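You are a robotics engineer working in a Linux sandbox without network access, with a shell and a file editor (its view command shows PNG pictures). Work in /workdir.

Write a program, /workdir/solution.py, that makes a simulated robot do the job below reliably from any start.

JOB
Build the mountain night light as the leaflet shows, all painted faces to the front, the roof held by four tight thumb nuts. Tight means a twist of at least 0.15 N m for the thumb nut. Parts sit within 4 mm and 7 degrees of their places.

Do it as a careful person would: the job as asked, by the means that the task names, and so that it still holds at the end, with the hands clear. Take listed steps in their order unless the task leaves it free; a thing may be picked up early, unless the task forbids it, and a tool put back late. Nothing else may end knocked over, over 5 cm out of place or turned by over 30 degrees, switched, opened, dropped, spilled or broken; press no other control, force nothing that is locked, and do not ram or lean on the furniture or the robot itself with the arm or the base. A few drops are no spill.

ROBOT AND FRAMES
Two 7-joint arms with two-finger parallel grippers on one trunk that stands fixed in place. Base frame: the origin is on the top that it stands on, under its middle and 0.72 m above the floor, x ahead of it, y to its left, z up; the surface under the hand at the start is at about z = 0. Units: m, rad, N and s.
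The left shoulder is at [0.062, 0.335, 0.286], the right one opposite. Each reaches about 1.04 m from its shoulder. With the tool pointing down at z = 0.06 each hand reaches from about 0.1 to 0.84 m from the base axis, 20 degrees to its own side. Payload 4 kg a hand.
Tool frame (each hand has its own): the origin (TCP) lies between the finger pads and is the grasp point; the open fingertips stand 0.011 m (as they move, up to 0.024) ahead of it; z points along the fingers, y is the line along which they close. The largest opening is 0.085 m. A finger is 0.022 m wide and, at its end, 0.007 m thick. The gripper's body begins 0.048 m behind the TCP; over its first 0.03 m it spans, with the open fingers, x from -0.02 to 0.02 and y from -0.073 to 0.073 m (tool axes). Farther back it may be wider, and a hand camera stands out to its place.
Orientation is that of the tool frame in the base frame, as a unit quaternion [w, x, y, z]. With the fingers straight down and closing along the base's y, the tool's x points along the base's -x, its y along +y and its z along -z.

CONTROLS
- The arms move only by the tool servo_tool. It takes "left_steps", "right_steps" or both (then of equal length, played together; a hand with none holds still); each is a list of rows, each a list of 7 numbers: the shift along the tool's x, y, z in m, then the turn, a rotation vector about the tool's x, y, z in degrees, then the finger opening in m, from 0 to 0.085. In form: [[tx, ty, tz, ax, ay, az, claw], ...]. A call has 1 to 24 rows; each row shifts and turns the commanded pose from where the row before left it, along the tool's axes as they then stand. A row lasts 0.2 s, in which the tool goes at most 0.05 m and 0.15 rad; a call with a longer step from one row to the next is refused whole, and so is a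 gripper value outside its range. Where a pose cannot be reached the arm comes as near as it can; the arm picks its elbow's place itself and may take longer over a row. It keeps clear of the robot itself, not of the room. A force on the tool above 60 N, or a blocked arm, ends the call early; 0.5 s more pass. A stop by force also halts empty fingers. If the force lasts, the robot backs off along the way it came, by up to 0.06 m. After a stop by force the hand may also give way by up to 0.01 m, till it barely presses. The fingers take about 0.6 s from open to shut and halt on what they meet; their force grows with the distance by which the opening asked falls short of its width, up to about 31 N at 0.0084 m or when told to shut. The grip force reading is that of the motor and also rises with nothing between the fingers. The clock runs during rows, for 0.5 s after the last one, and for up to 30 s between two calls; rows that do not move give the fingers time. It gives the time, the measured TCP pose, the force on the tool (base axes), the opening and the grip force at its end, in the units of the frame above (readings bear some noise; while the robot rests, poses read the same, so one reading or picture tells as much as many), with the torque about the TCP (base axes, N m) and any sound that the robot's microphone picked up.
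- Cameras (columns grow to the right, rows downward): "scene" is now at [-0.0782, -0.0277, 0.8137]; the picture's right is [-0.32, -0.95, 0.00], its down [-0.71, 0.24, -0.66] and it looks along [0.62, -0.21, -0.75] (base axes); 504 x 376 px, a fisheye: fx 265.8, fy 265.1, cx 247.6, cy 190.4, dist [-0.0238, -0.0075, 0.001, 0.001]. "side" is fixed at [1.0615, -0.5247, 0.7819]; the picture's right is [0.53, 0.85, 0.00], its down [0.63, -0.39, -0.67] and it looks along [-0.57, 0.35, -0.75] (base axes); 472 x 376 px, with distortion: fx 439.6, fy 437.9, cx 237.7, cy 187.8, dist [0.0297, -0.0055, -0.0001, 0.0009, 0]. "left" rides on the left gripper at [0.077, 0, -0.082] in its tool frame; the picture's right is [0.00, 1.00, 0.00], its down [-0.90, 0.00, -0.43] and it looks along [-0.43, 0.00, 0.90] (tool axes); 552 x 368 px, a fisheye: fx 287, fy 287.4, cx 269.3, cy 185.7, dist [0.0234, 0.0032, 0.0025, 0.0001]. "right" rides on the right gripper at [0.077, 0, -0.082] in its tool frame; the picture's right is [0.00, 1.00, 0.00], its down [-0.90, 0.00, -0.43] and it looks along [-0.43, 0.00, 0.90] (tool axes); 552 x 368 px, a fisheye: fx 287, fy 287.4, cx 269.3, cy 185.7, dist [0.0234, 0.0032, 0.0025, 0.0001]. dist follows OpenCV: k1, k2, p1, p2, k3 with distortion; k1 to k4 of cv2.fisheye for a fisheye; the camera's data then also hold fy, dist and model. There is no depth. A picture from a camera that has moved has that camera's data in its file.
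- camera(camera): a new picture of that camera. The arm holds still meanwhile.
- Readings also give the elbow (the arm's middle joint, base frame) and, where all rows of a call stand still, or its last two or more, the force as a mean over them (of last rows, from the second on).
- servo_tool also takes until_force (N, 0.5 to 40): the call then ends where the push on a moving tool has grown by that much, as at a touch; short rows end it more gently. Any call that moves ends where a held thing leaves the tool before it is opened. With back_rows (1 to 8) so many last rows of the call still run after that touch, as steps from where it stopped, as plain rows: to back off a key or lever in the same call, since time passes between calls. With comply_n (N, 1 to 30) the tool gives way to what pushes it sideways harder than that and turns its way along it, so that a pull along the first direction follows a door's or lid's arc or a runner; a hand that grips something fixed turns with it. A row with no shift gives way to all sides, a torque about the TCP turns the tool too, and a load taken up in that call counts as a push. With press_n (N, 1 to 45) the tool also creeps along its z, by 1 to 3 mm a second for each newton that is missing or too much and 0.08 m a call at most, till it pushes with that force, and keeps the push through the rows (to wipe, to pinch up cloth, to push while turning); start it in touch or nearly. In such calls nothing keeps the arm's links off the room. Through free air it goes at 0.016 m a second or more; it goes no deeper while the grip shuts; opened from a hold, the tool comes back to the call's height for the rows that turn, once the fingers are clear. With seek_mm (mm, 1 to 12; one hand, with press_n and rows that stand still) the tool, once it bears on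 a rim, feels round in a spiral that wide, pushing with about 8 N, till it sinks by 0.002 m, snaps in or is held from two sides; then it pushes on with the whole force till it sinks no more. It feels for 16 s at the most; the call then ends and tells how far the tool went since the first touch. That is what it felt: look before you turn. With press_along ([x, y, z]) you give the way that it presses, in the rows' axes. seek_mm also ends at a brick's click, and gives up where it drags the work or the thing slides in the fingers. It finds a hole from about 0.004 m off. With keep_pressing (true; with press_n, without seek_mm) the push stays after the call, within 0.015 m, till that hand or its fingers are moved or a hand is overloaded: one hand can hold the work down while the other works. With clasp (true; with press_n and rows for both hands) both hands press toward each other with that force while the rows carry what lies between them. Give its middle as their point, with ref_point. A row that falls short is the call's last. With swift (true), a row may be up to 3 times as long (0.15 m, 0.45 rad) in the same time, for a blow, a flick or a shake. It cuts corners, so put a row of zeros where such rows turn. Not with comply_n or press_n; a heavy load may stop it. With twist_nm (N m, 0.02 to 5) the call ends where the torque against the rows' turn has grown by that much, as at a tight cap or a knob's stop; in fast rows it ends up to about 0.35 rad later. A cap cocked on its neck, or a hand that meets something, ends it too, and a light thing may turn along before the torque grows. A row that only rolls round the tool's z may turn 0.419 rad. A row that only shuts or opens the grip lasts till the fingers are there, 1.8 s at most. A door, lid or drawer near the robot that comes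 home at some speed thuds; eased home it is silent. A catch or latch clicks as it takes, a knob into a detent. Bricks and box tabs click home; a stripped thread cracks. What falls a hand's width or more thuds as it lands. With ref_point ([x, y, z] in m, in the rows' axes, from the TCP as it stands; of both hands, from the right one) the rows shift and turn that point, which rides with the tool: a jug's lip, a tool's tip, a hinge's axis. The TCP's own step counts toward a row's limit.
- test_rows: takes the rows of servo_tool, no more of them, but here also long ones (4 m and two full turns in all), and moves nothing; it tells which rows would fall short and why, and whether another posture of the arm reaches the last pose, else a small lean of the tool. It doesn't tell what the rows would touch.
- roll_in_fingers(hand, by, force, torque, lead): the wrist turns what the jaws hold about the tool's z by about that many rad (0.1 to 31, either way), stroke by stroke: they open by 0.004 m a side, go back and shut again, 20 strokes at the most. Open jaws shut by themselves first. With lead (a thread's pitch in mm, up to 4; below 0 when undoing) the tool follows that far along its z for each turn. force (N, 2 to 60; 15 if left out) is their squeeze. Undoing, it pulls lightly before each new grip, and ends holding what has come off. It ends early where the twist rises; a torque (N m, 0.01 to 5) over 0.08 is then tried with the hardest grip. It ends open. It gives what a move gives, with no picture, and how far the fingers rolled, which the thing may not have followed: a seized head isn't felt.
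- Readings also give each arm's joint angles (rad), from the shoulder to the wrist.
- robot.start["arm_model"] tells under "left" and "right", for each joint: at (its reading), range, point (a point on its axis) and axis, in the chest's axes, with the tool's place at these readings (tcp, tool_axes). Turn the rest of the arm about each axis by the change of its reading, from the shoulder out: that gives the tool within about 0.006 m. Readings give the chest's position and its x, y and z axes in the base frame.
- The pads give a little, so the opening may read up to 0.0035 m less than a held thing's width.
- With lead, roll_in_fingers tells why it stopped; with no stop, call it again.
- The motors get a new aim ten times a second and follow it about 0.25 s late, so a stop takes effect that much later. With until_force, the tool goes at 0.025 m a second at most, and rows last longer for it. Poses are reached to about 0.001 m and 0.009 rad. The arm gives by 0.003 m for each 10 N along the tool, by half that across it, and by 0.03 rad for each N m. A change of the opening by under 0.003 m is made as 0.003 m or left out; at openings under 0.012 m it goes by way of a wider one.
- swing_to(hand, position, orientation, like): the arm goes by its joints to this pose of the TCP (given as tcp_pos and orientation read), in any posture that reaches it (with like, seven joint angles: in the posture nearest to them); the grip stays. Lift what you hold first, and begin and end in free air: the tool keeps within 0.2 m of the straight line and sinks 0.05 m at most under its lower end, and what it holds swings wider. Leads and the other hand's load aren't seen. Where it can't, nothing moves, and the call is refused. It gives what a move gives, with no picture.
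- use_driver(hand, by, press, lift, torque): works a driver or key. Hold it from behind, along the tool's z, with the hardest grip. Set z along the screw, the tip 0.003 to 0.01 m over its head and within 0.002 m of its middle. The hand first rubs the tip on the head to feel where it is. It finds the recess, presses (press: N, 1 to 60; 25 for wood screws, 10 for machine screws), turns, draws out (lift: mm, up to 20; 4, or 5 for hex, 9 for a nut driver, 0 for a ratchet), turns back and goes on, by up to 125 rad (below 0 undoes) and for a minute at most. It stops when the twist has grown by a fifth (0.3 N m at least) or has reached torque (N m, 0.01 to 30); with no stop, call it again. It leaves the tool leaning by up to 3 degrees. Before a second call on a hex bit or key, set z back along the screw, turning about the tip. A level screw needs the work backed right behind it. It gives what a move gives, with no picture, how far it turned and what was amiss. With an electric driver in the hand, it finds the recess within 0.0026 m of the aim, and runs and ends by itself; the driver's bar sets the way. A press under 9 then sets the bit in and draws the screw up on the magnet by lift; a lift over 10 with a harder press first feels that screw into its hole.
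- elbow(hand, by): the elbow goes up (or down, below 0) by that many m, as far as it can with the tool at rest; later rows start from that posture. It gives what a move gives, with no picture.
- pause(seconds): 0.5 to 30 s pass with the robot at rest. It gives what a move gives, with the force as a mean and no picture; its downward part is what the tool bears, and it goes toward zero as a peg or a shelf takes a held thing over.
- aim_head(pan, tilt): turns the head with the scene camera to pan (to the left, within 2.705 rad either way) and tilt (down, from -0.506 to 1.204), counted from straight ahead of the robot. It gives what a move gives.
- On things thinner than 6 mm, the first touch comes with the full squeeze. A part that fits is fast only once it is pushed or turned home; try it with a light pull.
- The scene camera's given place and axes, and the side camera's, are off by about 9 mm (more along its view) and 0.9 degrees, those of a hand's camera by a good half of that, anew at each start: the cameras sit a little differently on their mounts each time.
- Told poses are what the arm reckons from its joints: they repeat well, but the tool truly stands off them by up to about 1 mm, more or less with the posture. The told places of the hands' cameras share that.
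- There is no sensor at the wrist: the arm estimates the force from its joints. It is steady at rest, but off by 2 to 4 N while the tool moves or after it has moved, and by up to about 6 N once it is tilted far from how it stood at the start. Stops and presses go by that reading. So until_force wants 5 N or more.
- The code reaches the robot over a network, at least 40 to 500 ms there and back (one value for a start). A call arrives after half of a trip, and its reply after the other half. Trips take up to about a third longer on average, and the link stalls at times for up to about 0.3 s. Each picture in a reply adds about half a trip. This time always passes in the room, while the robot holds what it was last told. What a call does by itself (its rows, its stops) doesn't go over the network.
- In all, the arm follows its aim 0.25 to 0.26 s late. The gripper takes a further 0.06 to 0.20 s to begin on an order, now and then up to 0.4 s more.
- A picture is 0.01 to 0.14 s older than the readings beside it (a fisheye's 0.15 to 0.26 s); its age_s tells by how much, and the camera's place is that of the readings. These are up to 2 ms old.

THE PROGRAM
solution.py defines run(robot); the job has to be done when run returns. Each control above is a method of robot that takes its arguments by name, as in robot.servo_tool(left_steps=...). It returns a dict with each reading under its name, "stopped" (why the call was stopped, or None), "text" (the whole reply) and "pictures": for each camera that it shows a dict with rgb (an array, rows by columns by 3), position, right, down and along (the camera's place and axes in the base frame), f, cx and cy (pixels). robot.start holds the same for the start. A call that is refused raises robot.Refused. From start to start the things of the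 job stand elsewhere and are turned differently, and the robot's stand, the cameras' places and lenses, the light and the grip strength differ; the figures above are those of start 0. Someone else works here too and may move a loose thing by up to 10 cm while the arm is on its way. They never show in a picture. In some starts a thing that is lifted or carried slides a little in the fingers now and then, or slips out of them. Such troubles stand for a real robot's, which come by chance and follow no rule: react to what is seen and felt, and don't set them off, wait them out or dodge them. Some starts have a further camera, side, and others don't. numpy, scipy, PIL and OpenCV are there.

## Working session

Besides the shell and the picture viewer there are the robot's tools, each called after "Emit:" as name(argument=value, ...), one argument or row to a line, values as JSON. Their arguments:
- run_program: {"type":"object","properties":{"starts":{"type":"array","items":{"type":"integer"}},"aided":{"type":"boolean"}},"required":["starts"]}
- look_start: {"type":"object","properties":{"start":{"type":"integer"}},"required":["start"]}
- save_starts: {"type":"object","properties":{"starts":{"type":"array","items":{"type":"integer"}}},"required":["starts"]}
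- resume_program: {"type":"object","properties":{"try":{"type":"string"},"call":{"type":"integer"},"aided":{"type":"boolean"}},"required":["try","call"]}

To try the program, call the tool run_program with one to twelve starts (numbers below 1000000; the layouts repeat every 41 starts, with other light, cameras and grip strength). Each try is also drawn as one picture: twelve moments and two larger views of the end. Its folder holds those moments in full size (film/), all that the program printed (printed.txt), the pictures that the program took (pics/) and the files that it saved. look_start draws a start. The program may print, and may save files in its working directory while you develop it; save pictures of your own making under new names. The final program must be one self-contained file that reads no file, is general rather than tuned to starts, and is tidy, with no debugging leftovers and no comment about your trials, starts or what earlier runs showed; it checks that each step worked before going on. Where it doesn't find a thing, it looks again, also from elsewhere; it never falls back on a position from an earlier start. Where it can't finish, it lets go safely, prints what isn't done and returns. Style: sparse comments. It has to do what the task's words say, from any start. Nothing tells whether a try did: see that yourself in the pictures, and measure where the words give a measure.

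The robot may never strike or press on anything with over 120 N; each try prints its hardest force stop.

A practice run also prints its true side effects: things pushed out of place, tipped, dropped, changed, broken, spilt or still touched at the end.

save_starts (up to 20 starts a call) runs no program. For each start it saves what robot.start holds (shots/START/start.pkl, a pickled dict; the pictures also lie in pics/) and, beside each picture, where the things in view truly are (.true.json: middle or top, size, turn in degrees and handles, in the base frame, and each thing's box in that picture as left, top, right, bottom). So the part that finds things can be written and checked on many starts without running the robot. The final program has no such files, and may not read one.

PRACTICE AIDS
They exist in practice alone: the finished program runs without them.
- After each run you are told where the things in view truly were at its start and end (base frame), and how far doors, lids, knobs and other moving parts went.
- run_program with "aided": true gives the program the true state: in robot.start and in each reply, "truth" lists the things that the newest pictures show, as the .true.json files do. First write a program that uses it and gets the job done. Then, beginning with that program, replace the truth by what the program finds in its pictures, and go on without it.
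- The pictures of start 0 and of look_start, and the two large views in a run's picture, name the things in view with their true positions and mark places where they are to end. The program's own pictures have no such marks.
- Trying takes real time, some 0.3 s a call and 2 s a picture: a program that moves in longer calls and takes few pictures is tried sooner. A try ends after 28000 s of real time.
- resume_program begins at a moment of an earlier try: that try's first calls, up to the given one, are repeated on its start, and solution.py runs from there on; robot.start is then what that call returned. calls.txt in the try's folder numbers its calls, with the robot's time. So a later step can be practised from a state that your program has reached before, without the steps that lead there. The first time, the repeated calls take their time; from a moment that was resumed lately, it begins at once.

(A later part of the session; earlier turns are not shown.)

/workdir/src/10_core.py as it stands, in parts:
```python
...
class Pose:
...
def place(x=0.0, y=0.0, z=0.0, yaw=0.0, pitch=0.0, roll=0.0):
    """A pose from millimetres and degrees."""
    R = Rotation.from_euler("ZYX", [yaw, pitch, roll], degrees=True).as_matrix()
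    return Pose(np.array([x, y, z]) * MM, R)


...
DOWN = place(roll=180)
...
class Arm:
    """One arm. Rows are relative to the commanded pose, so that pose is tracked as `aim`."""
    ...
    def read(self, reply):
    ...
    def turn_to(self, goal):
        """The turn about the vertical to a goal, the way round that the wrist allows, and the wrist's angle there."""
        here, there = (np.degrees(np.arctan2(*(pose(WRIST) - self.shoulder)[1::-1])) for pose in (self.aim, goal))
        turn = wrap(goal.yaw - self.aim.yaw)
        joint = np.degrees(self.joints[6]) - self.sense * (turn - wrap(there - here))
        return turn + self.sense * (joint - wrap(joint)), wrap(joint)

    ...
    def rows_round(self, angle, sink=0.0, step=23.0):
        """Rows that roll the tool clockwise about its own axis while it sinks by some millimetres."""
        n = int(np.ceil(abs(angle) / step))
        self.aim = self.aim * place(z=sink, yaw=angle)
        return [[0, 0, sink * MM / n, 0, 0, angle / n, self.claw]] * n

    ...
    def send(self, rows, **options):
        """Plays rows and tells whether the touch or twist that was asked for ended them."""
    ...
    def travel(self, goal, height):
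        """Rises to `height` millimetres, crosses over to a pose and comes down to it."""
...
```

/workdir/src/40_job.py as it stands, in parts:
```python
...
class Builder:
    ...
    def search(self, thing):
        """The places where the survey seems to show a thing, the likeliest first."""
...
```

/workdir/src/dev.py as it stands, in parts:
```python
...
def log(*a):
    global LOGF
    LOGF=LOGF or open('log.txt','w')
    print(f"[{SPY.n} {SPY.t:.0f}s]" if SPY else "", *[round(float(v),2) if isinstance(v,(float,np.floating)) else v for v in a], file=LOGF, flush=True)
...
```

View /workdir/runs/013_start8/film.png

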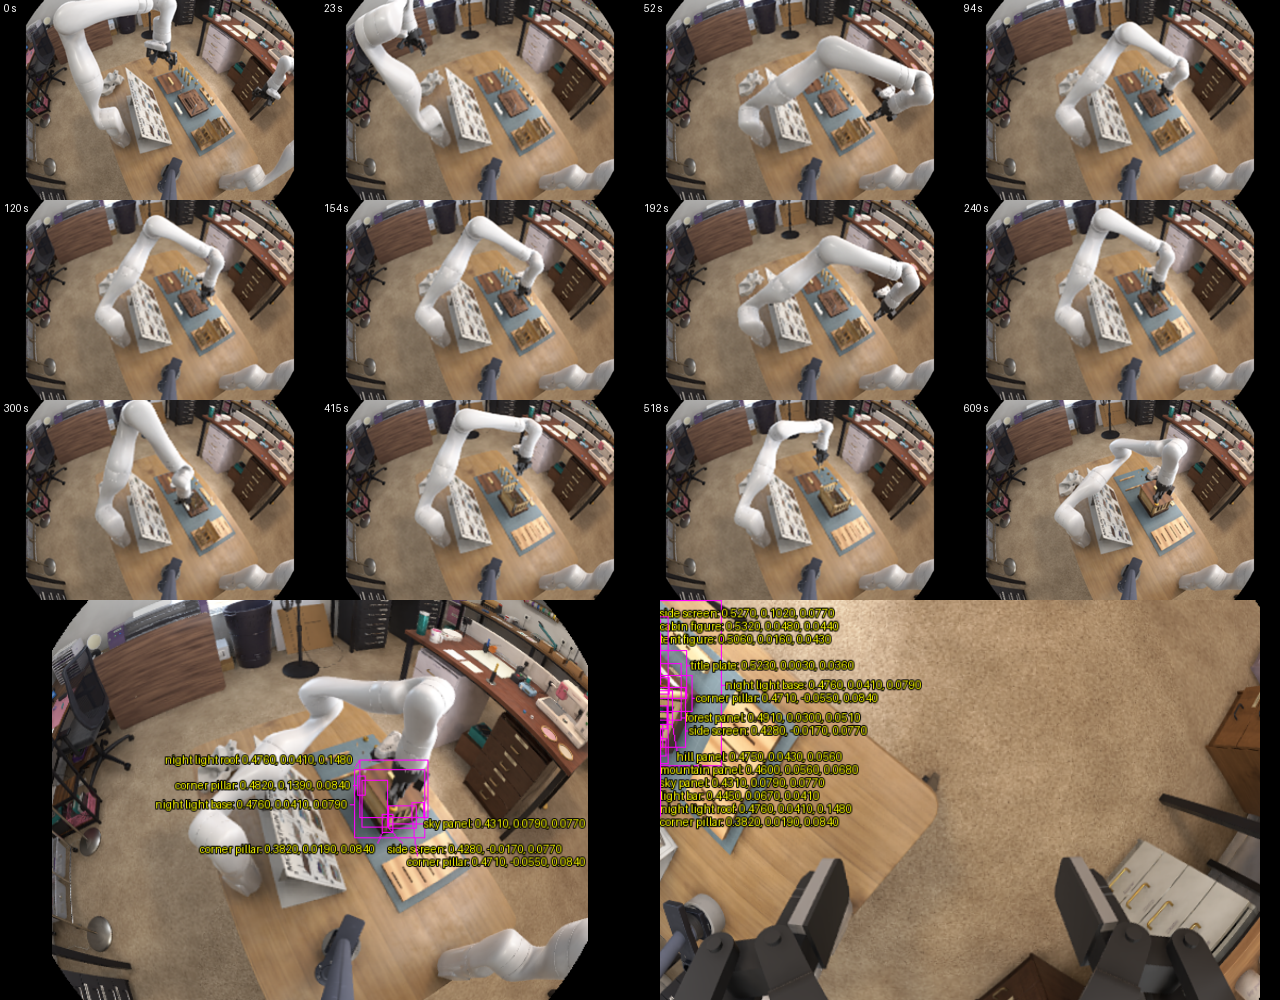

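```bash
cd /workdir && python3 - <<'E'
import re,ast
for r,a,b in (('013_start5',517,566),):
    for l in open(f'runs/{r}/trace.txt'):
        if l.startswith('    truth'):
            if a<=n<=b+8: print('     ',[t for t in ast.literal_eval(l[10:]) if t[0].startswith(('night light base','thumb'))])
            continue
        n=int(l.split()[0])
        if a<=n<=b and 'camera' not in l and 'pause' not in l:
            m=re.findall(r'\[[-\d., ]+\]',l); print(n,l.split()[1],re.search(r'\{.*?\}',l)[0][1:40],m[0],m[1],m[2],m[3], re.search(r'\] ([\d.]+ [\d.]+) \[',l)[1])
E
python3 - <<'E'
import pickle
s=pickle.load(open('/workdir/shots/0/start.pkl','rb'))
for k in ('left','right'):
    print(k); 
    for a,b in s['arm_model'][k].items(): print(' ',a,b)
E
```

```text
      [('night light base', [0.523, -0.2, 0.079], -6.0, 0)]
518 892.7 'right_steps': 15} [0.4387, -0.2495, 0.1869] [2.2, -0.8, -1.9] [0.22, 0.5, 0.24] [0.108, 0.333, -0.133, 1.88, 0.059, 0.934, 1.381] 0.0229 29.1
519 893.6 'right_steps': 1} [0.4391, -0.2494, 0.1822] [2.4, -0.5, -1.8] [0.21, 0.5, 0.04] [0.11, 0.342, -0.131, 1.885, 0.061, 0.92, 1.377] 0.0229 28.8
520 895.4 'right_steps': 2} [0.4387, -0.2489, 0.1782] [2.7, -0.8, -2.0] [0.21, 0.47, -0.04] [0.11, 0.347, -0.131, 1.894, 0.063, 0.906, 1.374] 0.0229 29.1
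521 898.2 'right_steps': 10, 'until_force': 5} [0.4376, -0.2495, 0.1716] [2.2, -1.6, -1.3] [0.28, 0.38, 0.08] [0.11, 0.356, -0.131, 1.908, 0.066, 0.883, 1.372] 0.0229 28.6
522 899.4 'right_steps': 3, 'until_force': 8} [0.4377, -0.2495, 0.1716] [-0.1, -3.3, 3.3] [0.27, 0.41, 0.08] [0.112, 0.356, -0.131, 1.908, 0.066, 0.883, 1.37] 0.0229 29.1
523 902.8 'right_steps': 9} [0.4378, -0.249, 0.1709] [-3.1, -2.1, 7.4] [0.0, 0.2, -0.03] [1.114, 0.976, 1.707, 1.941, -0.969, 1.475, -1.004] 0.0229 28.3
524 910.1 'right_steps': 21} [0.4375, -0.2493, 0.167] [-3.7, -3.6, -0.4] [-0.03, 0.42, 0.2] [1.119, 0.984, 1.705, 1.948, -0.974, 1.464, -1.007] 0.0229 28.7
525 918.4 'right_steps': 21} [0.4378, -0.2484, 0.1678] [-5.8, -4.3, -0.7] [0.06, 0.26, -0.18] [1.119, 0.983, 1.703, 1.944, -0.97, 1.468, -1.018] 0.0223 28.9
      [('night light base', [0.522, -0.2, 0.08], -7.0, 0)]
528 927.8 'right_steps': 21} [0.4379, -0.2487, 0.1663] [-0.6, -0.8, 0.2] [-0.06, 0.28, 0.17] [1.114, 0.984, 1.7, 1.948, -0.977, 1.466, -1.009] 0.0223 28.6
529 934.7 'right_steps': 21} [0.4373, -0.2477, 0.1666] [-4.7, -3.5, 0.2] [-0.08, 0.65, 0.11] [1.121, 0.983, 1.703, 1.951, -0.976, 1.463, -1.011] 0.0223 28.8
530 942.6 'right_steps': 21} [0.4379, -0.2485, 0.1657] [-2.0, -3.4, -0.7] [0.01, 0.58, 0.01] [1.117, 0.986, 1.702, 1.95, -0.977, 1.464, -1.012] 0.0223 29.2
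      [('night light base', [0.522, -0.2, 0.079], -7.0, 0)]
533 952.6 'right_steps': 21} [0.4382, -0.2485, 0.1676] [-3.4, -3.4, -0.5] [0.09, 0.54, 0.13] [1.115, 0.983, 1.702, 1.944, -0.974, 1.468, -1.014] 0.0229 28.9
534 960.3 'right_steps': 21} [0.4371, -0.2471, 0.1672] [-3.7, -3.7, -0.5] [0.12, 0.67, -0.09] [1.121, 0.983, 1.702, 1.944, -0.97, 1.468, -1.016] 0.0229 28.8
      [('night light base', [0.522, -0.199, 0.08], -7.0, 0)]
537 969.6 'right_steps': 21} [0.4379, -0.2479, 0.1669] [-1.5, 0.5, -0.6] [-0.04, 0.27, 0.03] [1.114, 0.981, 1.698, 1.946, -0.976, 1.468, -1.004] 0.0229 28.6
538 976.7 'right_steps': 21} [0.4378, -0.2496, 0.1678] [-5.6, -4.6, -0.7] [-0.06, 0.41, 0.04] [1.115, 0.979, 1.7, 1.944, -0.969, 1.464, -1.016] 0.0229 28.7
      [('night light base', [0.522, -0.2, 0.08], -7.0, 0)]
541 986.1 'right_steps': 21} [0.4364, -0.2484, 0.1678] [-7.5, -4.3, 2.5] [0.02, 0.64, 0.05] [1.121, 0.977, 1.702, 1.95, -0.969, 1.461, -1.016] 0.0229 28.8
542 994.0 'right_steps': 21} [0.4368, -0.2464, 0.1664] [-6.1, -1.5, 1.2] [-0.15, 0.52, 0.26] [1.119, 0.977, 1.695, 1.948, -0.972, 1.463, -1.005] 0.0229 28.8
543 997.4 'right_steps': 6} [0.4416, -0.2467, 0.1666] [5.7, 1.8, -3.3] [0.2, 0.47, -0.03] [0.435, 0.361, 0.291, 1.925, -0.133, 0.864, 0.005] 0.0316 0.8
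544 998.5 'right_steps': 2} [0.4404, -0.2473, 0.1671] [3.9, 0.5, -1.8] [0.06, 0.28, -0.11] [0.449, 0.363, 0.311, 1.923, -0.138, 0.871, -0.063] 0.0316 0.0
545 999.5 'right_steps': 2} [0.4392, -0.2477, 0.1657] [3.8, 1.7, 0.0] [0.04, 0.34, 0.0] [0.459, 0.367, 0.326, 1.925, -0.148, 0.873, -0.12] 0.0316 1.0
546 1000.6 'right_steps': 2} [0.4382, -0.2484, 0.1655] [2.2, 0.5, -0.6] [0.07, 0.34, 0.19] [0.468, 0.367, 0.342, 1.929, -0.159, 0.873, -0.178] 0.0316 0.2
547 1001.7 'right_steps': 2} [0.4383, -0.2483, 0.1655] [1.6, -0.3, -1.2] [0.2, 0.25, 0.11] [0.48, 0.368, 0.358, 1.929, -0.166, 0.874, -0.243] 0.0316 0.0
548 1002.7 'right_steps': 2} [0.4385, -0.2486, 0.1655] [2.0, 0.0, -1.0] [0.12, 0.41, 0.04] [0.49, 0.37, 0.374, 1.929, -0.173, 0.874, -0.302] 0.0316 0.0
549 1003.8 'right_steps': 2} [0.4385, -0.2482, 0.1655] [2.0, -0.4, -1.0] [0.08, 0.37, -0.06] [0.504, 0.37, 0.389, 1.929, -0.182, 0.876, -0.365] 0.0316 0.0
550 1005.6 'right_steps': 3} [0.44, -0.2483, 0.1655] [4.4, 0.1, -1.1] [0.08, 0.27, -0.02] [0.503, 0.37, 0.389, 1.929, -0.182, 0.873, -0.367] 0.0 23.5
551 1006.7 'right_steps': 2} [0.4394, -0.2495, 0.1658] [3.7, -2.3, -1.5] [0.11, 0.46, 0.15] [0.517, 0.375, 0.407, 1.923, -0.185, 0.883, -0.431] 0.0 23.7
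552 1007.7 'right_steps': 2} [0.439, -0.2495, 0.1658] [3.9, -3.3, -1.0] [0.07, 0.41, 0.1] [0.532, 0.374, 0.424, 1.929, -0.188, 0.88, -0.496] 0.0 23.5
553 1008.8 'right_steps': 2} [0.4388, -0.2492, 0.1657] [3.9, -2.1, -1.6] [0.09, 0.25, 0.07] [0.541, 0.377, 0.44, 1.925, -0.197, 0.888, -0.555] 0.0 18.4
554 1009.8 'right_steps': 2} [0.4389, -0.2492, 0.1656] [3.3, -2.4, -1.0] [0.29, 0.12, -0.09] [0.553, 0.375, 0.456, 1.93, -0.208, 0.88, -0.618] 0.0 23.3
555 1010.9 'right_steps': 2} [0.4389, -0.2489, 0.1657] [2.5, -3.2, -1.3] [0.06, 0.02, -0.08] [0.564, 0.38, 0.471, 1.927, -0.216, 0.888, -0.677] 0.0 23.5
556 1012.0 'right_steps': 2} [0.4392, -0.2488, 0.1657] [2.1, -3.1, -0.6] [-0.05, 0.22, 0.06] [0.578, 0.382, 0.487, 1.925, -0.222, 0.89, -0.738] 0.0 23.4
557 1013.0 'right_steps': 2} [0.4388, -0.2493, 0.1657] [3.3, -2.9, -1.4] [-0.13, 0.28, 0.11] [0.593, 0.382, 0.506, 1.93, -0.225, 0.887, -0.805] 0.0 23.0
558 1014.1 'right_steps': 2} [0.4385, -0.2498, 0.1659] [3.2, -4.4, -0.5] [-0.04, 0.41, 0.1] [0.604, 0.384, 0.522, 1.932, -0.232, 0.887, -0.864] 0.0 23.6
559 1015.2 'right_steps': 2} [0.4386, -0.2498, 0.1663] [1.9, -4.2, -0.5] [-0.28, 0.4, 0.19] [0.618, 0.386, 0.539, 1.93, -0.239, 0.892, -0.929] 0.0 22.8
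560 1016.2 'right_steps': 2} [0.4392, -0.2484, 0.1658] [3.3, -2.8, 0.3] [0.12, 0.31, 0.12] [0.628, 0.389, 0.555, 1.93, -0.253, 0.894, -0.991] 0.0 23.3
561 1017.3 'right_steps': 2} [0.4387, -0.2487, 0.1657] [4.0, -3.4, -0.9] [0.15, 0.27, -0.08] [0.641, 0.391, 0.571, 1.934, -0.258, 0.892, -1.051] 0.0 24.0
562 1018.4 'right_steps': 2} [0.4392, -0.2484, 0.1656] [3.1, -1.5, -1.2] [-0.03, 0.18, 0.03] [0.653, 0.396, 0.588, 1.93, -0.269, 0.897, -1.112] 0.0 22.8
563 1020.1 'right_steps': 3} [0.4379, -0.2499, 0.1664] [0.6, -6.5, 1.3] [0.15, 0.63, 0.16] [0.977, 0.545, 1.115, 1.941, -0.569, 1.026, -1.445] 0.0313 0.5
564 1027.3 'right_steps': 21} [0.4388, -0.248, 0.1657] [1.2, -0.1, -1.4] [-0.08, 0.27, 0.09] [0.981, 0.548, 1.119, 1.941, -0.581, 1.025, -1.443] 0.0 23.4
      [('night light base', [0.504, -0.201, 0.079], -22.0, 0)]
      [('night light base', [0.504, -0.201, 0.079], -22.0, 0)]
      [('night light base', [0.504, -0.201, 0.079], -22.0, 0)]
left
  at [0.34331, 0.40544, -0.33755, 1.37654, 0.1316, 1.38125, 2.46091]
  range [[-3.05433, 3.05433], [-2.19911, 2.19911], [-3.05433, 3.05433], [0.03491, 2.53073], [-3.05433, 3.05433], [-2.04204, 2.04204], [-3.05433, 3.05433]]
  point [[0.06, 0.33, -0.1283], [0.0618, 0.3351, 0.0], [0.1421, 0.3131, 0.1934], [0.2164, 0.2802, 0.3875], [0.3716, 0.1464, 0.3492], [0.4524, 0.0808, 0.3293], [0.4522, 0.0803, 0.1619]]
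  axis [[0.0, 0.0, -1.0], [0.3366, 0.9416, 0.0], [0.3714, -0.1328, 0.9189], [0.6042, 0.786, -0.1306], [0.7634, -0.618, -0.1878], [0.629, 0.7774, -0.0018], [-0.0007, -0.0017, -1.0]]
  slides [False, False, False, False, False, False, False]
  tcp [0.4521, 0.0801, 0.0198]
  tool_axes [[-1.0, -0.0005, 0.0007], [-0.0005, 1.0, -0.0017], [-0.0007, -0.0017, -1.0]]
right
  at [0.64752, 0.45815, 1.14337, 1.62298, -0.42621, 1.33902, -2.58413]
  range [[-3.05433, 3.05433], [-2.19911, 2.19911], [-3.05433, 3.05433], [0.03491, 2.53073], [-3.05433, 3.05433], [-2.04204, 2.04204], [-3.05433, 3.05433]]
  point [[0.06, -0.33, -0.1283], [0.0632, -0.3343, 0.0], [0.1413, -0.2832, 0.1887], [0.2181, -0.2219, 0.3748], [0.3928, -0.3239, 0.3244], [0.4803, -0.3783, 0.3], [0.4804, -0.3782, 0.1326]]
  axis [[0.0, 0.0, 1.0], [-0.6032, 0.7976, 0.0], [-0.3528, -0.2668, -0.8969], [0.401, 0.8229, -0.4025], [-0.8259, 0.5149, 0.2298], [0.529, 0.8486, -0.0002], [0.0001, 0.0001, 1.0]]
  slides [False, False, False, False, False, False, False]
  tcp [0.4804, -0.3782, -0.0095]
  tool_axes [[-1.0, 0.0, 0.0001], [0.0, 1.0, -0.0001], [-0.0001, -0.0001, -1.0]]
```

```bash
cd /workdir && cat > tools/kin.py <<'E'
import pickle,re,ast,glob,numpy as np
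from scipy.spatial.transform import Rotation as Ro
np.set_printoptions(suppress=True,precision=3,linewidth=170)
S=pickle.load(open('/workdir/shots/0/start.pkl','rb')); M=S['arm_model']; CH=np.array(S['chest position'])
def fk(side,q):
    m=M[side]; R=np.eye(3); p=np.zeros(3); ax=[]; pt=[]
    for i in range(7):
        a=np.array(m['axis'][i]); a=a/np.linalg.norm(a); c=np.array(m['point'][i])
        ax.append(R@a); pt.append(R@c+p)
        r=Ro.from_rotvec(a*(q[i]-m['at'][i])).as_matrix()
        p=p+R@(c-r@c); R=R@r
    t=R@np.array(m['tcp'])+p
    J=np.array([np.r_[np.cross(a,t-c),a] for a,c in zip(ax,pt)]).T
    return t+CH,R@np.array(m['tool_axes']).T,J,np.array(pt)+CH
def rows(run):
    out=[]; side='right'
    for l in open(f'/workdir/runs/{run}/trace.txt'):
        if l.startswith('    ') or 'servo_tool' not in l: continue
        side='left' if 'left_steps' in l else 'right'
        m=re.findall(r'\[[-\d., e]+\]',l)
        out.append((int(l.split()[0]),side,np.array(ast.literal_eval(m[0])),np.array(ast.literal_eval(m[3])),int(re.search(r"steps': (\d+)",l)[1])))
    return out
E
python3 - <<'E'
exec(open('/workdir/tools/kin.py').read())
for side in ('right','left'):
    Q=[];N=[]
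    for d in glob.glob('/workdir/runs/01[23]_*')+glob.glob('/workdir/runs/008_*'):
        R=rows(d.split('/')[-1])
        for a,b in zip(R,R[1:]):
            if a[1]==b[1]==side and abs(a[3]-b[3]).max()<0.1 and b[4]>=3:
                J=fk(side,b[3])[2]; n=np.linalg.svd(J)[2][-1]; Q.append(b[3]); N.append(n*np.sign(n[2]))
    Q=np.array(Q);N=np.array(N); print(side,len(Q),Q.mean(0),Q.std(0))
    idx=[0,1,2,4,5,6]
    A=np.c_[(N*Q)[:,idx],N[:,idx]]
    y=-A[:,2]; B=np.delete(A,2,1)
    w=np.ones(len(y))
    for _ in range(20):
        x=np.linalg.lstsq(B*w[:,None],y*w,rcond=None)[0]; e=B@x-y; w=1/np.sqrt(1+(e/(2*np.median(abs(e))))**2)
    x=np.insert(x,2,1); print('w',x[:6],'q0',-x[6:]/x[:6],'res',np.percentile(abs(e),[50,90,99]))
E
```

```text
right 1039 [-0.227  0.404 -0.49   1.53  -0.063  1.124 -0.397] [1.249 0.758 1.226 0.447 0.633 0.287 0.979]
w [-0.998  0.408  1.    -0.712 -1.155 -0.023] q0 [ 0.237  5.169 -0.209  0.324  1.81  -4.533] res [0.034 0.234 1.221]
left 759 [ 0.379  0.904 -0.653  1.257  0.576  1.173 -1.638] [0.261 0.2   0.248 0.355 0.214 0.227 0.754]
w [-0.024  0.291  1.    -1.064 -0.246 -0.013] q0 [-32.808   7.922  -0.835   0.854   7.382  41.108] res [0.003 0.027 0.08 ]
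```

```bash
cd /workdir && cat >> tools/kin.py <<'E'
def swivel(side,q):
    t,R,J,P=fk(side,q); s,e,w=P[1],P[3],P[5]; u=(w-s)/np.linalg.norm(w-s)
    up=np.array([0,0,1.])-u*u[2]; up/=np.linalg.norm(up); left=np.cross(up,u); d=e-s
    return np.degrees(np.arctan2(d@left,d@up))
E
python3 - <<'E'
exec(open('/workdir/tools/kin.py').read())
import cv2
im=np.full((900,1400,3),255,np.uint8)
for k,run in enumerate(['013_start5','013_start15','013_start8','013_start11','013_start4','013_start1']):
    R=rows(run); side=R[-1][1]; R=[r for r in R if r[1]==side]; y0=75+150*k
    print(run,side,R[0][3],R[60][3])
    cv2.line(im,(0,y0),(1400,y0),(200,200,200)); cv2.putText(im,run+side,(0,y0-55),0,.5,(0,0,0))
    for f,c in ((lambda r:swivel(side,r[3]),(255,0,0)),(lambda r:np.degrees(r[3][6])/2.5,(0,0,255))):
        cv2.polylines(im,[np.array([(i*2.4,y0-f(r)) for i,r in enumerate(R)],np.int32)],False,c)
cv2.imwrite('view/a.png',im)
E
```

```text
013_start5 right [ 1.241  0.159  0.67   1.658  0.056  1.141 -0.604] [ 0.192  0.473  0.002  1.543  0.03   1.026 -0.246]
013_start15 right [ 1.178  0.152  0.593  1.66   0.072  1.141 -0.621] [-2.424 -0.429 -2.292  1.792 -0.363  1.086  0.354]
013_start8 left [-0.873 -0.042 -0.595  1.593 -0.024  1.58   0.346] [ 0.185  0.773 -0.845  1.257  0.667  1.379 -1.897]
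013_start11 left [-0.838  0.079 -0.625  1.497  0.042  1.576  0.422] [ 0.443  1.129 -0.663  0.958  0.742  1.253 -1.843]
013_start4 right [ 1.002  0.145  0.384  1.653  0.11   1.145 -0.661] [-2.288 -0.517 -2.309  1.637 -0.424  1.066  0.141]
013_start1 right [ 0.983  0.143  0.361  1.655  0.113  1.145 -0.668] [ 0.147  0.654 -0.166  1.707  0.192  0.696 -0.375]
```

View /workdir/view/a.png

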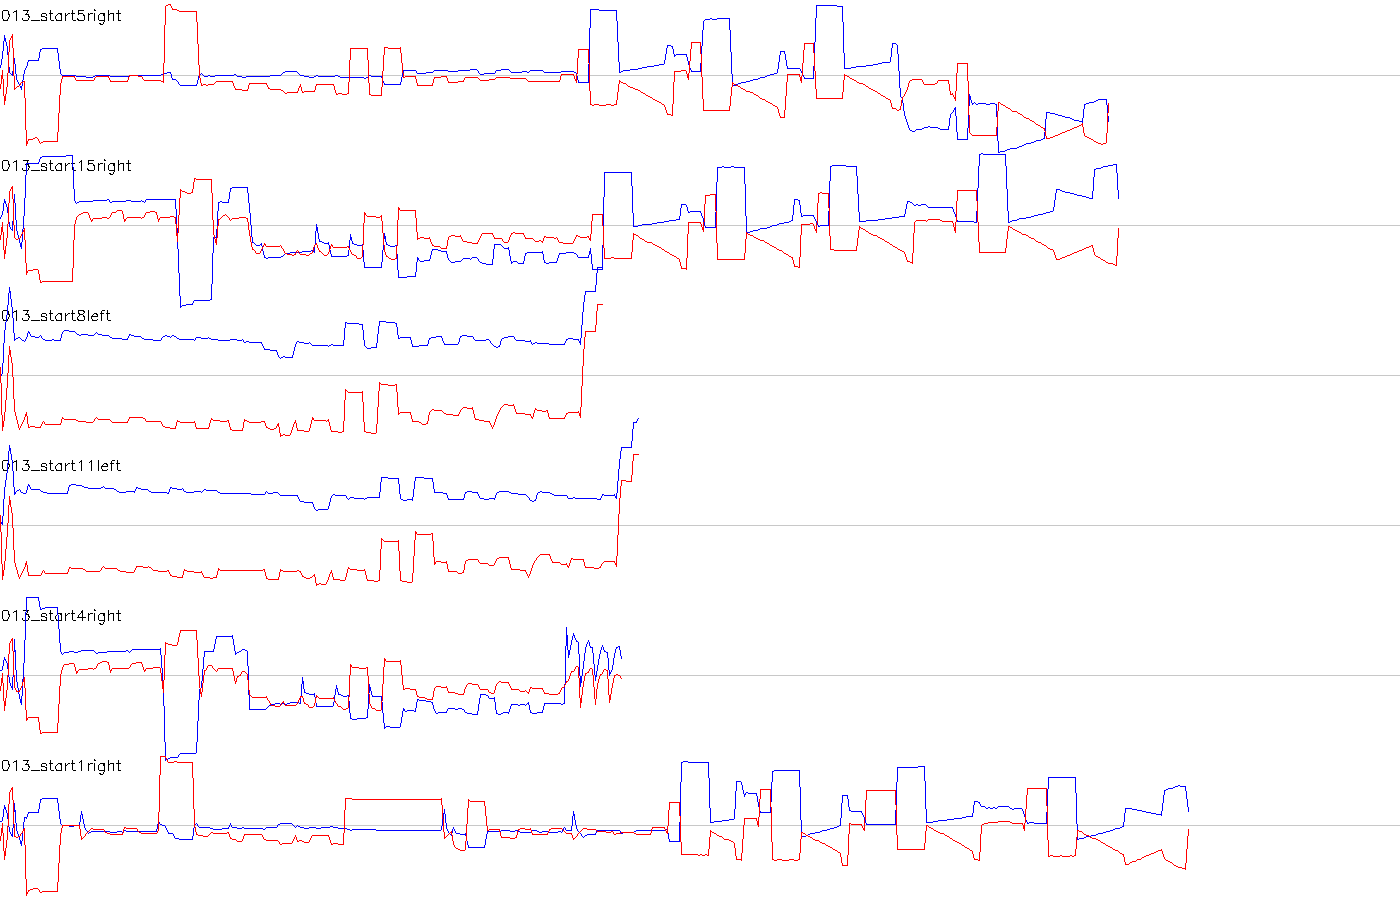

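```bash
cd /workdir
cat src/10_core.py > solution.py; cat >> solution.py <<'E'

def run(robot):
    out=open('log.txt','w')
    arms={s:Arm(robot,s) for s in ('left','right')}
    def park(arm): arm.travel(Pose([0.3, 0.56 * np.sign(arm.shoulder[1]), 0.4], arm.aim.R), 400)
    side='left' if robot.start['head pan, tilt'][0]>-0.1 else 'right'
    park(arms['right' if side=='left' else 'left'])
    arm=arms[side]
    goal=place(*((400,20) if side=='left' else (440,-250)),230,0)*DOWN
    goal=goal*place(yaw=-arm.sense*arm.turn_to(goal)[1])
    arm.travel(goal,300)
    def say(tag,t0): print(side,tag,round(arm.reply['t']-t0,1),arm.joints,arm.reply[side+'_elbow'],np.round((arm.pose.p-goal.p)*1000,1),file=out,flush=True)
    say('start',0)
    for step in (8,10,12,15,19):
        t0=arm.reply['t']; arm.read(robot.elbow(hand=side,by=0.2)); say('elbow',t0)
        for ang in (-140,280,-280,140):
            t0=arm.reply['t']; arm.send(arm.rows_round(ang,step=step)); say((step,ang),t0)
E
sed -n '/== light bar/,/== sky/p' runs/013_start{8,9,60,15}/log.txt | grep -v search | cut -c1-200; python3 -c "
import pickle,glob
for s in (0,3,5,8): 
    try: print(s,pickle.load(open(f'/workdir/shots/{s}/start.pkl','rb'))['head pan, tilt'])
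    except Exception as e: print(s,e)"
```

```text
[188 282s] == light bar
[191 286s]   refit light bar [ 0.81  0.91 -0.03  0.57  0.    0.  ] 1.0 144 [0.07 0.04 0.27 0.   0.   0.08]
[191 286s]   chose [  4.62   0.    15.06   0.    -8.   180.  ] 0.0
[195 292s]   gripped [-0.03  0.04 -0.18  0.19  0.01  0.02] 15.2 29.0 [-0.5  0.3  1.1]
[197 294s]   reference 
[201 298s]   refit base [-0.04 -0.21 -0.47  0.1   0.    0.  ] 0.96 327 [0.05 0.06 0.22 0.   0.   0.04]
[204 302s]   refit base [ 0.49 -0.61 -0.36 -0.01  0.    0.  ] 0.77 182 [0.03 0.09 0.17 0.   0.   0.05]
[206 306s]   entry True [ 0.22 -0.58  4.2 ] [ 0.08  0.26 -0.1 ] [-0.9  2.1  0.9]
[212 314s]   refit base [-0.24  0.75 -0.19 -0.02  0.    0.  ] 0.97 312 [0.04 0.03 0.14 0.   0.   0.03]
[212 314s] == sky
[209 310s] == light bar
[212 315s]   refit light bar [-0.94 -0.14 -0.05 -1.21  0.    0.  ] 1.0 144 [0.07 0.04 0.27 0.   0.   0.09]
[212 315s]   chose [  4.62   0.    15.06   0.    -8.   180.  ] 0.0
[216 322s]   gripped [-0.51  0.1  -0.16  0.01  0.04 -0.02] 15.3 20.6 [0.5 0.6 1.2]
[218 323s]   reference 
[222 328s]   refit base [0.34 0.   0.13 0.03 0.   0.  ] 0.92 358 [0.05 0.06 0.22 0.   0.   0.05]
[225 331s]   refit base [-0.86  0.23  0.89  0.01  0.    0.  ] 0.69 283 [0.03 0.09 0.16 0.   0.   0.04]
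[227 335s]   entry True [0.22 0.86 3.65] [0.08 0.15 0.28] [ 1.5 -1.4  3.3]
[233 343s]   refit base [ 0.64 -1.04 -0.63 -0.    0.    0.  ] 0.75 488 [0.04 0.03 0.12 0.   0.   0.04]
[233 343s] == sky
[235 438s] == light bar
[238 446s]   refit light bar [-1.04 -0.21 -0.12 -0.38  0.    0.  ] 1.0 144 [0.07 0.04 0.27 0.   0.   0.09]
[238 446s]   chose [  4.62   0.    15.06   0.    -8.   180.  ] 0.0
[242 456s]   gripped [ 0.56 -0.44  0.02 -0.06  0.03 -0.21] 14.9 44.7 [ 0.2 -0.6  0. ]
[244 457s]   reference 
[248 464s]   refit base [-0.22  0.24 -0.28 -0.02  0.    0.  ] 0.91 384 [0.05 0.05 0.18 0.   0.   0.04]
[251 469s]   refit base [-0.25  0.08  0.31 -0.    0.    0.  ] 0.53 230 [0.03 0.1  0.17 0.   0.   0.05]
[253 475s]   entry True [ 0.49 -0.07  4.38] [-0.07  0.23 -0.13] [-0.4  0.2  0.8]
[259 485s]   refit base [-0.08 -0.46  0.18 -0.03  0.    0.  ] 0.79 486 [0.04 0.03 0.1  0.   0.   0.03]
[259 485s] == sky
[196 285s] == light bar
[199 289s]   refit light bar [-0.47 -0.54  0.02 -0.11  0.    0.  ] 1.0 144 [0.07 0.04 0.27 0.   0.   0.09]
[199 289s]   chose [  4.62   0.    15.06   0.    -8.   180.  ] 0.0
[203 295s]   gripped [-0.2   0.28 -0.95 -0.14  0.26 -0.12] 15.2 24.4 [ 1.  -1.   2.1]
[205 296s]   reference 
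[209 300s]   refit base [ 0.13  0.15 -0.24 -0.02  0.    0.  ] 0.95 332 [0.05 0.06 0.21 0.   0.   0.04]
[212 303s]   refit base [-0.08 -0.06  0.21 -0.04  0.    0.  ] 0.57 181 [0.06 0.11 0.2  0.   0.   0.06]
[214 308s]   entry True [ 0.13 -0.02  0.73] [-0.05 -0.26 -0.04] [-0.3 -0.4  2.2]
[220 316s]   refit base [-0.15 -0.07 -0.14 -0.    0.    0.  ] 0.97 307 [0.04 0.03 0.13 0.   0.   0.04]
[220 316s] == sky
0 [-0.326, 0.853]
3 [-0.021, 1.058]
5 [-0.504, 1.14]
8 [0.445, 1.0]
```

Emit:
run_program(
  starts=[5,8],
  aided=true,
)

```text
start 5: the program ran to its end; ended at 115 s after 33 calls; force stops 0; side effects: none; picture: runs/014_start5/film.png
truly, at the start (base frame, m): night light base middle [0.522, -0.201, 0.079], turned -2.0 degrees; title plate middle [0.278, -0.312, 0.022], turned -2.0 degrees; tent figure middle [0.518, -0.327, 0.029], turned -2.0 degrees; pine figure middle [0.46, -0.325, 0.035], turned -2.0 degrees; cabin figure middle [0.578, -0.33, 0.03], turned -2.0 degrees; forest panel middle [0.279, -0.275, 0.037], turned -2.0 degrees; hill panel middle [0.281, -0.238, 0.042], turned -2.0 degrees; mountain panel middle [0.282, -0.201, 0.054], turned -2.0 degrees; sky panel middle [0.283, -0.164, 0.063], turned -2.0 degrees; side screen middle [0.285, -0.125, 0.063], turned -2.0 degrees; side screen middle [0.286, -0.086, 0.063], turned -2.0 degrees; light bar middle [0.526, -0.086, 0.021], turned -2.0 degrees; night light roof middle [0.744, -0.151, 0.034], turned -2.0 degrees; corner pillar middle [0.67, -0.263, 0.058], turned -2.0 degrees; corner pillar middle [0.718, -0.264, 0.058], turned -2.0 degrees; corner pillar middle [0.766, -0.266, 0.058], turned -2.0 degrees
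truly, at the end (base frame, m): night light base middle [0.522, -0.201, 0.079], turned -2.0 degrees; title plate middle [0.278, -0.312, 0.022], turned -2.0 degrees; tent figure middle [0.518, -0.327, 0.029], turned -2.0 degrees; pine figure middle [0.46, -0.325, 0.035], turned -2.0 degrees; cabin figure middle [0.578, -0.33, 0.03], turned -2.0 degrees; forest panel middle [0.279, -0.275, 0.037], turned -2.0 degrees; hill panel middle [0.281, -0.238, 0.042], turned -2.0 degrees; mountain panel middle [0.282, -0.201, 0.054], turned -2.0 degrees; sky panel middle [0.283, -0.164, 0.063], turned -2.0 degrees; side screen middle [0.285, -0.125, 0.063], turned -2.0 degrees; side screen middle [0.286, -0.086, 0.063], turned -2.0 degrees; light bar middle [0.526, -0.086, 0.021], turned -2.0 degrees; night light roof middle [0.744, -0.151, 0.034], turned -2.0 degrees; corner pillar middle [0.67, -0.263, 0.058], turned -2.0 degrees; corner pillar middle [0.718, -0.264, 0.058], turned -2.0 degrees; corner pillar middle [0.766, -0.266, 0.058], turned -2.0 degrees

start 8: the program ran to its end; ended at 114 s after 33 calls; force stops 0; side effects: none; picture: runs/014_start8/film.png
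truly, at the start (base frame, m): night light base middle [0.477, 0.042, 0.079], turned 50.0 degrees; title plate middle [0.415, -0.219, 0.022], turned 50.0 degrees; tent figure middle [0.574, -0.04, 0.029], turned 50.0 degrees; pine figure middle [0.537, -0.084, 0.035], turned 50.0 degrees; cabin figure middle [0.613, 0.006, 0.03], turned 50.0 degrees; forest panel middle [0.386, -0.195, 0.037], turned 50.0 degrees; hill panel middle [0.358, -0.171, 0.042], turned 50.0 degrees; mountain panel middle [0.329, -0.148, 0.054], turned 50.0 degrees; sky panel middle [0.301, -0.124, 0.063], turned 50.0 degrees; side screen middle [0.271, -0.099, 0.063], turned 50.0 degrees; side screen middle [0.241, -0.074, 0.063], turned 50.0 degrees; light bar middle [0.389, 0.116, 0.021], turned 50.0 degrees; night light roof middle [0.575, 0.247, 0.034], turned 50.0 degrees; corner pillar middle [0.617, 0.12, 0.058], turned 50.0 degrees; corner pillar middle [0.648, 0.157, 0.058], turned 50.0 degrees; corner pillar middle [0.679, 0.194, 0.058], turned 50.0 degrees
truly, at the end (base frame, m): night light base middle [0.477, 0.042, 0.079], turned 50.0 degrees; title plate middle [0.415, -0.219, 0.022], turned 50.0 degrees; tent figure middle [0.574, -0.04, 0.029], turned 50.0 degrees; pine figure middle [0.537, -0.084, 0.035], turned 50.0 degrees; cabin figure middle [0.613, 0.006, 0.03], turned 50.0 degrees; forest panel middle [0.386, -0.195, 0.037], turned 50.0 degrees; hill panel middle [0.358, -0.171, 0.042], turned 50.0 degrees; mountain panel middle [0.329, -0.148, 0.054], turned 50.0 degrees; sky panel middle [0.301, -0.124, 0.063], turned 50.0 degrees; side screen middle [0.271, -0.099, 0.063], turned 50.0 degrees; side screen middle [0.241, -0.074, 0.063], turned 50.0 degrees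; light bar middle [0.389, 0.116, 0.021], turned 50.0 degrees; night light roof middle [0.575, 0.247, 0.034], turned 50.0 degrees; corner pillar middle [0.617, 0.12, 0.058], turned 50.0 degrees; corner pillar middle [0.648, 0.157, 0.058], turned 50.0 degrees; corner pillar middle [0.679, 0.194, 0.058], turned 50.0 degrees
```

```bash
cd /workdir; cat runs/014_start*/log.txt | sed 's/  */ /g'
```

```text
right start 16.8 [ 0.738 0.307 0.696 1.82 -0.22 1.093 -0.283] [0.161, -0.247, 0.6862] [-0.1 -0.4 0.5]
right elbow 1.7 [ 0.483 0.274 0.358 1.815 -0.108 1.072 -0.405] [0.1651, -0.2811, 0.6902] [-0.1 -0.4 0. ]
right (8, -140) 4.3 [ 0.117 0.276 -0.117 1.801 0.042 1.068 1.881] [0.174, -0.3221, 0.6911] [-0.3 0. 0.1]
right (8, 280) 8.3 [ 0.817 0.325 0.803 1.826 -0.258 1.1 -2.684] [0.16, -0.234, 0.6831] [-0.2 -0.3 0.1]
right (8, -280) 8.3 [ 0.093 0.274 -0.141 1.806 0.044 1.059 1.878] [0.1732, -0.325, 0.691] [-0.5 -0.2 -0.4]
right (8, 140) 4.2 [ 0.456 0.278 0.319 1.806 -0.096 1.079 -0.422] [0.1681, -0.2841, 0.6903] [-0.3 0.1 -0.5]
right elbow 1.0 [ 0.454 0.278 0.318 1.806 -0.096 1.079 -0.419] [0.1681, -0.2841, 0.6903] [ 0. 0.1 -0.3]
right (10, -140) 3.4 [ 0.082 0.279 -0.154 1.798 0.045 1.068 1.876] [0.1749, -0.326, 0.6911] [0. 0. 0.]
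right (10, 280) 7.0 [ 0.817 0.325 0.801 1.824 -0.258 1.1 -2.686] [0.1599, -0.2339, 0.6831] [-0.1 0.5 0.3]
right (10, -280) 6.9 [ 0.094 0.276 -0.141 1.799 0.047 1.066 1.876] [0.1739, -0.3251, 0.691] [ 0.1 -0.5 0.2]
right (10, 140) 3.6 [ 0.412 0.274 0.264 1.808 -0.082 1.073 -0.433] [0.168, -0.2889, 0.6909] [-0.2 0.4 -0.3]
right elbow 1.0 [ 0.412 0.274 0.264 1.808 -0.082 1.073 -0.433] [0.168, -0.2889, 0.6909] [-0.4 0.5 -0.3]
right (12, -140) 3.0 [ 0.08 0.278 -0.159 1.801 0.052 1.065 1.866] [0.174, -0.3261, 0.691] [ 0. -0.3 -0.1]
right (12, 280) 5.5 [ 0.806 0.321 0.789 1.826 -0.255 1.098 -2.691] [0.1601, -0.236, 0.6839] [0. 0.2 0.1]
right (12, -280) 5.5 [ 0.079 0.278 -0.155 1.798 0.047 1.068 1.876] [0.1748, -0.3259, 0.6911] [-0.1 -0.3 0.3]
right (12, 140) 3.0 [ 0.435 0.276 0.293 1.806 -0.089 1.077 -0.426] [0.168, -0.286, 0.69] [-0.1 0.1 -0.4]
right elbow 1.0 [ 0.433 0.274 0.293 1.808 -0.091 1.075 -0.422] [0.1682, -0.2872, 0.69] [ 0.1 0.1 -0.1]
right (15, -140) 2.8 [-0.586 0.524 -1.164 1.775 0.513 1.19 1.395] [0.2259, -0.451, 0.6531] [0.1 0.1 0.5]
right (15, 280) 4.6 [ 1.14 0.585 1.438 1.836 -0.609 1.276 -2.299] [0.1691, -0.1191, 0.633] [-0.4 0. -0.5]
right (15, -280) 5.3 [-0.634 0.611 -1.309 1.777 0.621 1.253 1.283] [0.2438, -0.4781, 0.6341] [-0.2 0. 0.1]
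right (15, 140) 3.5 [ 0.255 0.271 0.068 1.806 -0.024 1.065 -0.496] [0.17, -0.3069, 0.691] [-0.2 -0.3 -0.5]
right elbow 1.0 [ 0.255 0.269 0.068 1.808 -0.024 1.065 -0.496] [0.17, -0.3069, 0.691] [-0.3 -0.2 -0.4]
right (19, -140) 2.5 [-0.649 0.675 -1.4 1.773 0.693 1.307 1.215] [0.259, -0.4951, 0.6179] [0. 0.1 0.2]
right (19, 280) 4.4 [ 1.147 0.88 1.772 1.833 -0.853 1.548 -2.012] [0.2071, -0.036, 0.5489] [ 0.2 0.4 -0.5]
right (19, -280) 4.3 [-0.661 0.74 -1.482 1.777 0.757 1.36 1.141] [0.273, -0.5099, 0.6009] [ 0. -1. -0.3]
right (19, 140) 2.5 [ 0.543 0.283 0.435 1.812 -0.133 1.079 -0.38 ] [0.1658, -0.2729, 0.6891] [ 0. -0.6 -0.7]
left start 15.9 [ 0.394 0.487 -0.527 1.55 0.258 1.182 -0.058] [0.242, 0.2609, 0.6591] [-0.5 -0.1 -0.3]
left elbow 1.3 [ 0.494 0.457 -0.365 1.559 0.175 1.162 0.017] [0.224, 0.2479, 0.6641] [-0.5 0.2 -0.1]
left (8, -140) 4.3 [ 0.873 0.426 0.197 1.573 -0.086 1.152 -2.192] [0.1771, 0.199, 0.668] [-0.2 -0.4 0.3]
left (8, 280) 8.3 [ 0.155 0.607 -0.958 1.548 0.515 1.253 2.166] [0.294, 0.3009, 0.6341] [0.7 0. 0.1]
left (8, -280) 8.2 [ 0.887 0.426 0.22 1.574 -0.099 1.152 -2.175] [0.1748, 0.198, 0.668] [0.2 0. 0.2]
left (8, 140) 4.3 [ 0.517 0.452 -0.33 1.56 0.161 1.157 0.031] [0.221, 0.2451, 0.665] [ 0.2 0. -0.2]
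left elbow 0.9 [ 0.517 0.452 -0.332 1.56 0.161 1.157 0.031] [0.221, 0.2451, 0.665] [ 0.1 -0.2 -0.2]
left (10, -140) 3.4 [ 0.894 0.426 0.225 1.574 -0.099 1.154 -2.18 ] [0.1739, 0.1969, 0.668] [-0.4 -0.6 0.5]
left (10, 280) 7.0 [ 0.159 0.607 -0.955 1.55 0.513 1.251 2.162] [0.2939, 0.3009, 0.6339] [-0.1 -0.2 -0.1]
left (10, -280) 6.9 [ 0.888 0.428 0.222 1.574 -0.099 1.152 -2.18 ] [0.1752, 0.197, 0.6681] [-0.1 -0.4 0. ]
left (10, 140) 3.4 [ 0.513 0.454 -0.333 1.557 0.155 1.161 0.04 ] [0.2221, 0.2452, 0.665] [ 0.3 -0.3 0. ]
left elbow 0.9 [ 0.513 0.454 -0.332 1.557 0.155 1.161 0.037] [0.2221, 0.2452, 0.665] [ 0.5 -0.2 -0.1]
left (12, -140) 3.0 [ 0.89 0.426 0.225 1.576 -0.103 1.152 -2.171] [0.175, 0.1972, 0.6681] [ 0.1 -0.3 0.1]
left (12, 280) 5.5 [ 0.161 0.607 -0.953 1.55 0.513 1.253 2.164] [0.294, 0.3001, 0.634] [-0.3 -0.1 -0.3]
left (12, -280) 5.4 [ 0.888 0.426 0.223 1.576 -0.101 1.152 -2.18 ] [0.1742, 0.198, 0.669] [-0.2 -0.1 0.6]
left (12, 140) 3.1 [ 0.515 0.449 -0.33 1.564 0.157 1.154 0.04 ] [0.2199, 0.2461, 0.666] [0.1 0.1 0.2]
left elbow 0.9 [ 0.515 0.449 -0.33 1.562 0.155 1.154 0.035] [0.2199, 0.2461, 0.666] [ 0.1 -0.1 0.2]
left (15, -140) 2.8 [ 1.339 0.541 0.946 1.597 -0.459 1.239 -1.845] [0.1182, 0.117, 0.644] [ 0. -0.5 0.3]
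left (15, 280) 4.7 [ 0.075 0.705 -1.171 1.55 0.667 1.33 2.039] [0.328, 0.3189, 0.61] [0.2 0. 0.1]
left (15, -280) 4.9 [ 1.412 0.597 1.1 1.599 -0.548 1.285 -1.756] [0.1072, 0.0929, 0.6309] [ 0.1 -0.4 0.5]
left (15, 140) 2.8 [ 0.466 0.461 -0.408 1.56 0.195 1.159 0.005] [0.2281, 0.252, 0.664] [-0.4 0.2 -0.5]
left elbow 1.5 [ 0.668 0.429 -0.099 1.569 0.047 1.145 0.136] [0.2, 0.226, 0.6692] [-0.3 0.1 -0.3]
left (19, -140) 2.6 [ 1.522 0.805 1.477 1.6 -0.808 1.478 -1.525] [0.0858, 0.023, 0.573] [ 0.2 -0.5 1.2]
left (19, 280) 4.4 [ 0.024 0.995 -1.606 1.538 0.993 1.62 1.775] [0.4099, 0.334, 0.52] [0.4 0.5 0.6]
left (19, -280) 4.4 [ 1.529 0.864 1.555 1.604 -0.864 1.536 -1.475] [0.0851, 0.0071, 0.5542] [-0.5 0.5 -0.6]
left (19, 140) 2.6 [ 0.459 0.463 -0.421 1.559 0.204 1.162 -0.005] [0.2291, 0.2531, 0.663] [0.2 0.2 0.1]
```

```bash
cd /workdir
python3 - <<'E'
import re,glob
for d in sorted(glob.glob('/workdir/runs/013_*')):
    t=open(d+'/log.txt').read(); out=[]
    for b in t.split('== ')[2:]:
        name=b.split('\n')[0]
        if name.startswith('nut'): continue
        e=re.findall(r'\]   entry (\w+) \[\s*(\S+)\s+(\S+)\s+(\S+?)\s*\]',b)
        sh=re.findall(r'refit base \[.*?\] ([\d.]+) (\d+)',b)
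        dep=116 if 'pillar' in name else 16 if name=='roof' else 12
        s=name[:2]+name[-1]+':'+'/'.join(str(int(float(a)*10)) if float(a)<1 else 'X' for a,_ in sh[:3])
        if len(e)!=1: s+='['+' '.join(f'{float(x[3])-dep:.1f}' for x in e)+']'
        out.append(s)
    print(d[-7:],' '.join(out))
E
```

```text
_start1 tie:9/9 pie:[] tet:9/9 can:9/9 fot:9/9 hil:9/9 mon:9/8 lir:9/9/9 sky:9/9 len:9/9[3.5 5.2 3.6 3.6 3.4 3.4 3.4 3.2 3.5 3.4 3.2 3.1] rin:8/9 pi1:7 pi2:8 pi3:5/4/2[] pi4:8 rof:5/2/3
start11 tie:X/9[-2.9 -5.8] pie:9/9 tet:9/9 can:9/9 fot:9/9 hil:9/9[-1.6 -0.5 -2.0 -0.8 -5.3] mon:9/8 lir:9/7/9 sky:9/9 len:9/8 rin:8/9 pi1:9 pi2:9 pi3:9 pi4:X rof:9
start12 tie:9/9 pie:9/9 tet:9/9 can:9/9 fot:9/9 hil:9/9 mon:9/8[0.6 0.6 0.5 0.5 0.5 0.4 0.4 0.3 0.2 0.6 0.2 0.3] lir:8/4/7 sky:6/6 len:8/8 rin:5/3/3[] pi1:2/2/3[] pi2:5/4/3[] pi3:2/3/3[] pi4:5/3/3[] rof:4/3/3[]
start13 tie:9/9 pie:[]
start15 tie:9/9[-2.4 -3.0 -3.5] pie:9/9 tet:9/9 can:9/9 fot:9/9 hil:9/9 mon:9/8 lir:9/5/9 sky:9/9 len:9/9 rin:9/9 pi1:8 pi2:9 pi3:8 pi4:9 rof:8
_start4 tie:9/9 pie:9/X tet:9/9 can:9/9 fot:9/9 hil:9/9 mon:9/8 lir:9/7/9 sky:9/9 len:9/9 rin:9/9 pi1:8 pi2:8 pi3:9 pi4:X rof:9
start43 tie:9/9 pie:[] tet:9/9 can:9/9 fot:9/9 hil:9/9 mon:9/9 lir:9/9/9 sky:9/9 len:9/9 rin:9/8 pi1:9 pi2:9 pi3:9 pi4:X rof:9
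_start5 tie:9/9 pie:9/9 tet:9/9 can:9/9 fot:9/9 hil:9/9 mon:9/9 lir:9/5/9 sky:9/9 len:9/9 rin:9/8 pi1:8 pi2:8 pi3:9 pi4:9 rof:8
_start6 tie:9/9 pie:9/9 tet:9/9 can:9/9 fot:9/9 hil:9/9 mon:9/9 lir:9/7/9 sky:9/9 len:9/9 rin:7/9 pi1:8 pi2:4/5/3[] pi3:0/4/3[-0.1 0.0 -0.1 -0.1 0.0 0.1 0.0 0.0 0.0 0.0 0.0 0.1] pi4:4/5/4[]
start60 tie:[] pie:9/X tet:9/9 can:9/9 fot:9/9[-2.2 -4.7] hil:9/9 mon:9/8[1.1 1.3 1.2 1.1 1.2 0.9 1.0 0.9 1.0 1.4 1.0 1.3] lir:9/5/7 sky:7/6 len:8/8 rin:7/9 pi1:5/0/3[] pi2:6 pi3:6 pi4:5/4/4[] rof:6[-2.9 -1.5 0.6 -0.6 0.1 -0.8 -0.9 -0.5 -1.4 -1.1 -3.1]
_start8 tie:X/9 pie:9/9 tet:9/9 can:9/9 fot:9/9 hil:9/9 mon:9/9 lir:9/7/9 sky:9/9 len:8/8 rin:9/8 pi1:9 pi2:9 pi3:9 pi4:X rof:9
_start9 tie:9/9 pie:9/9 tet:9/9 can:9/9 fot:9/9 hil:9/9 mon:[] lir:9/6/7 sky:8/8 len:7/7 rin:7/7 pi1:6 pi2:7[-1.5 -5.8] pi3:6 pi4:6 rof:5/4/3[]
```

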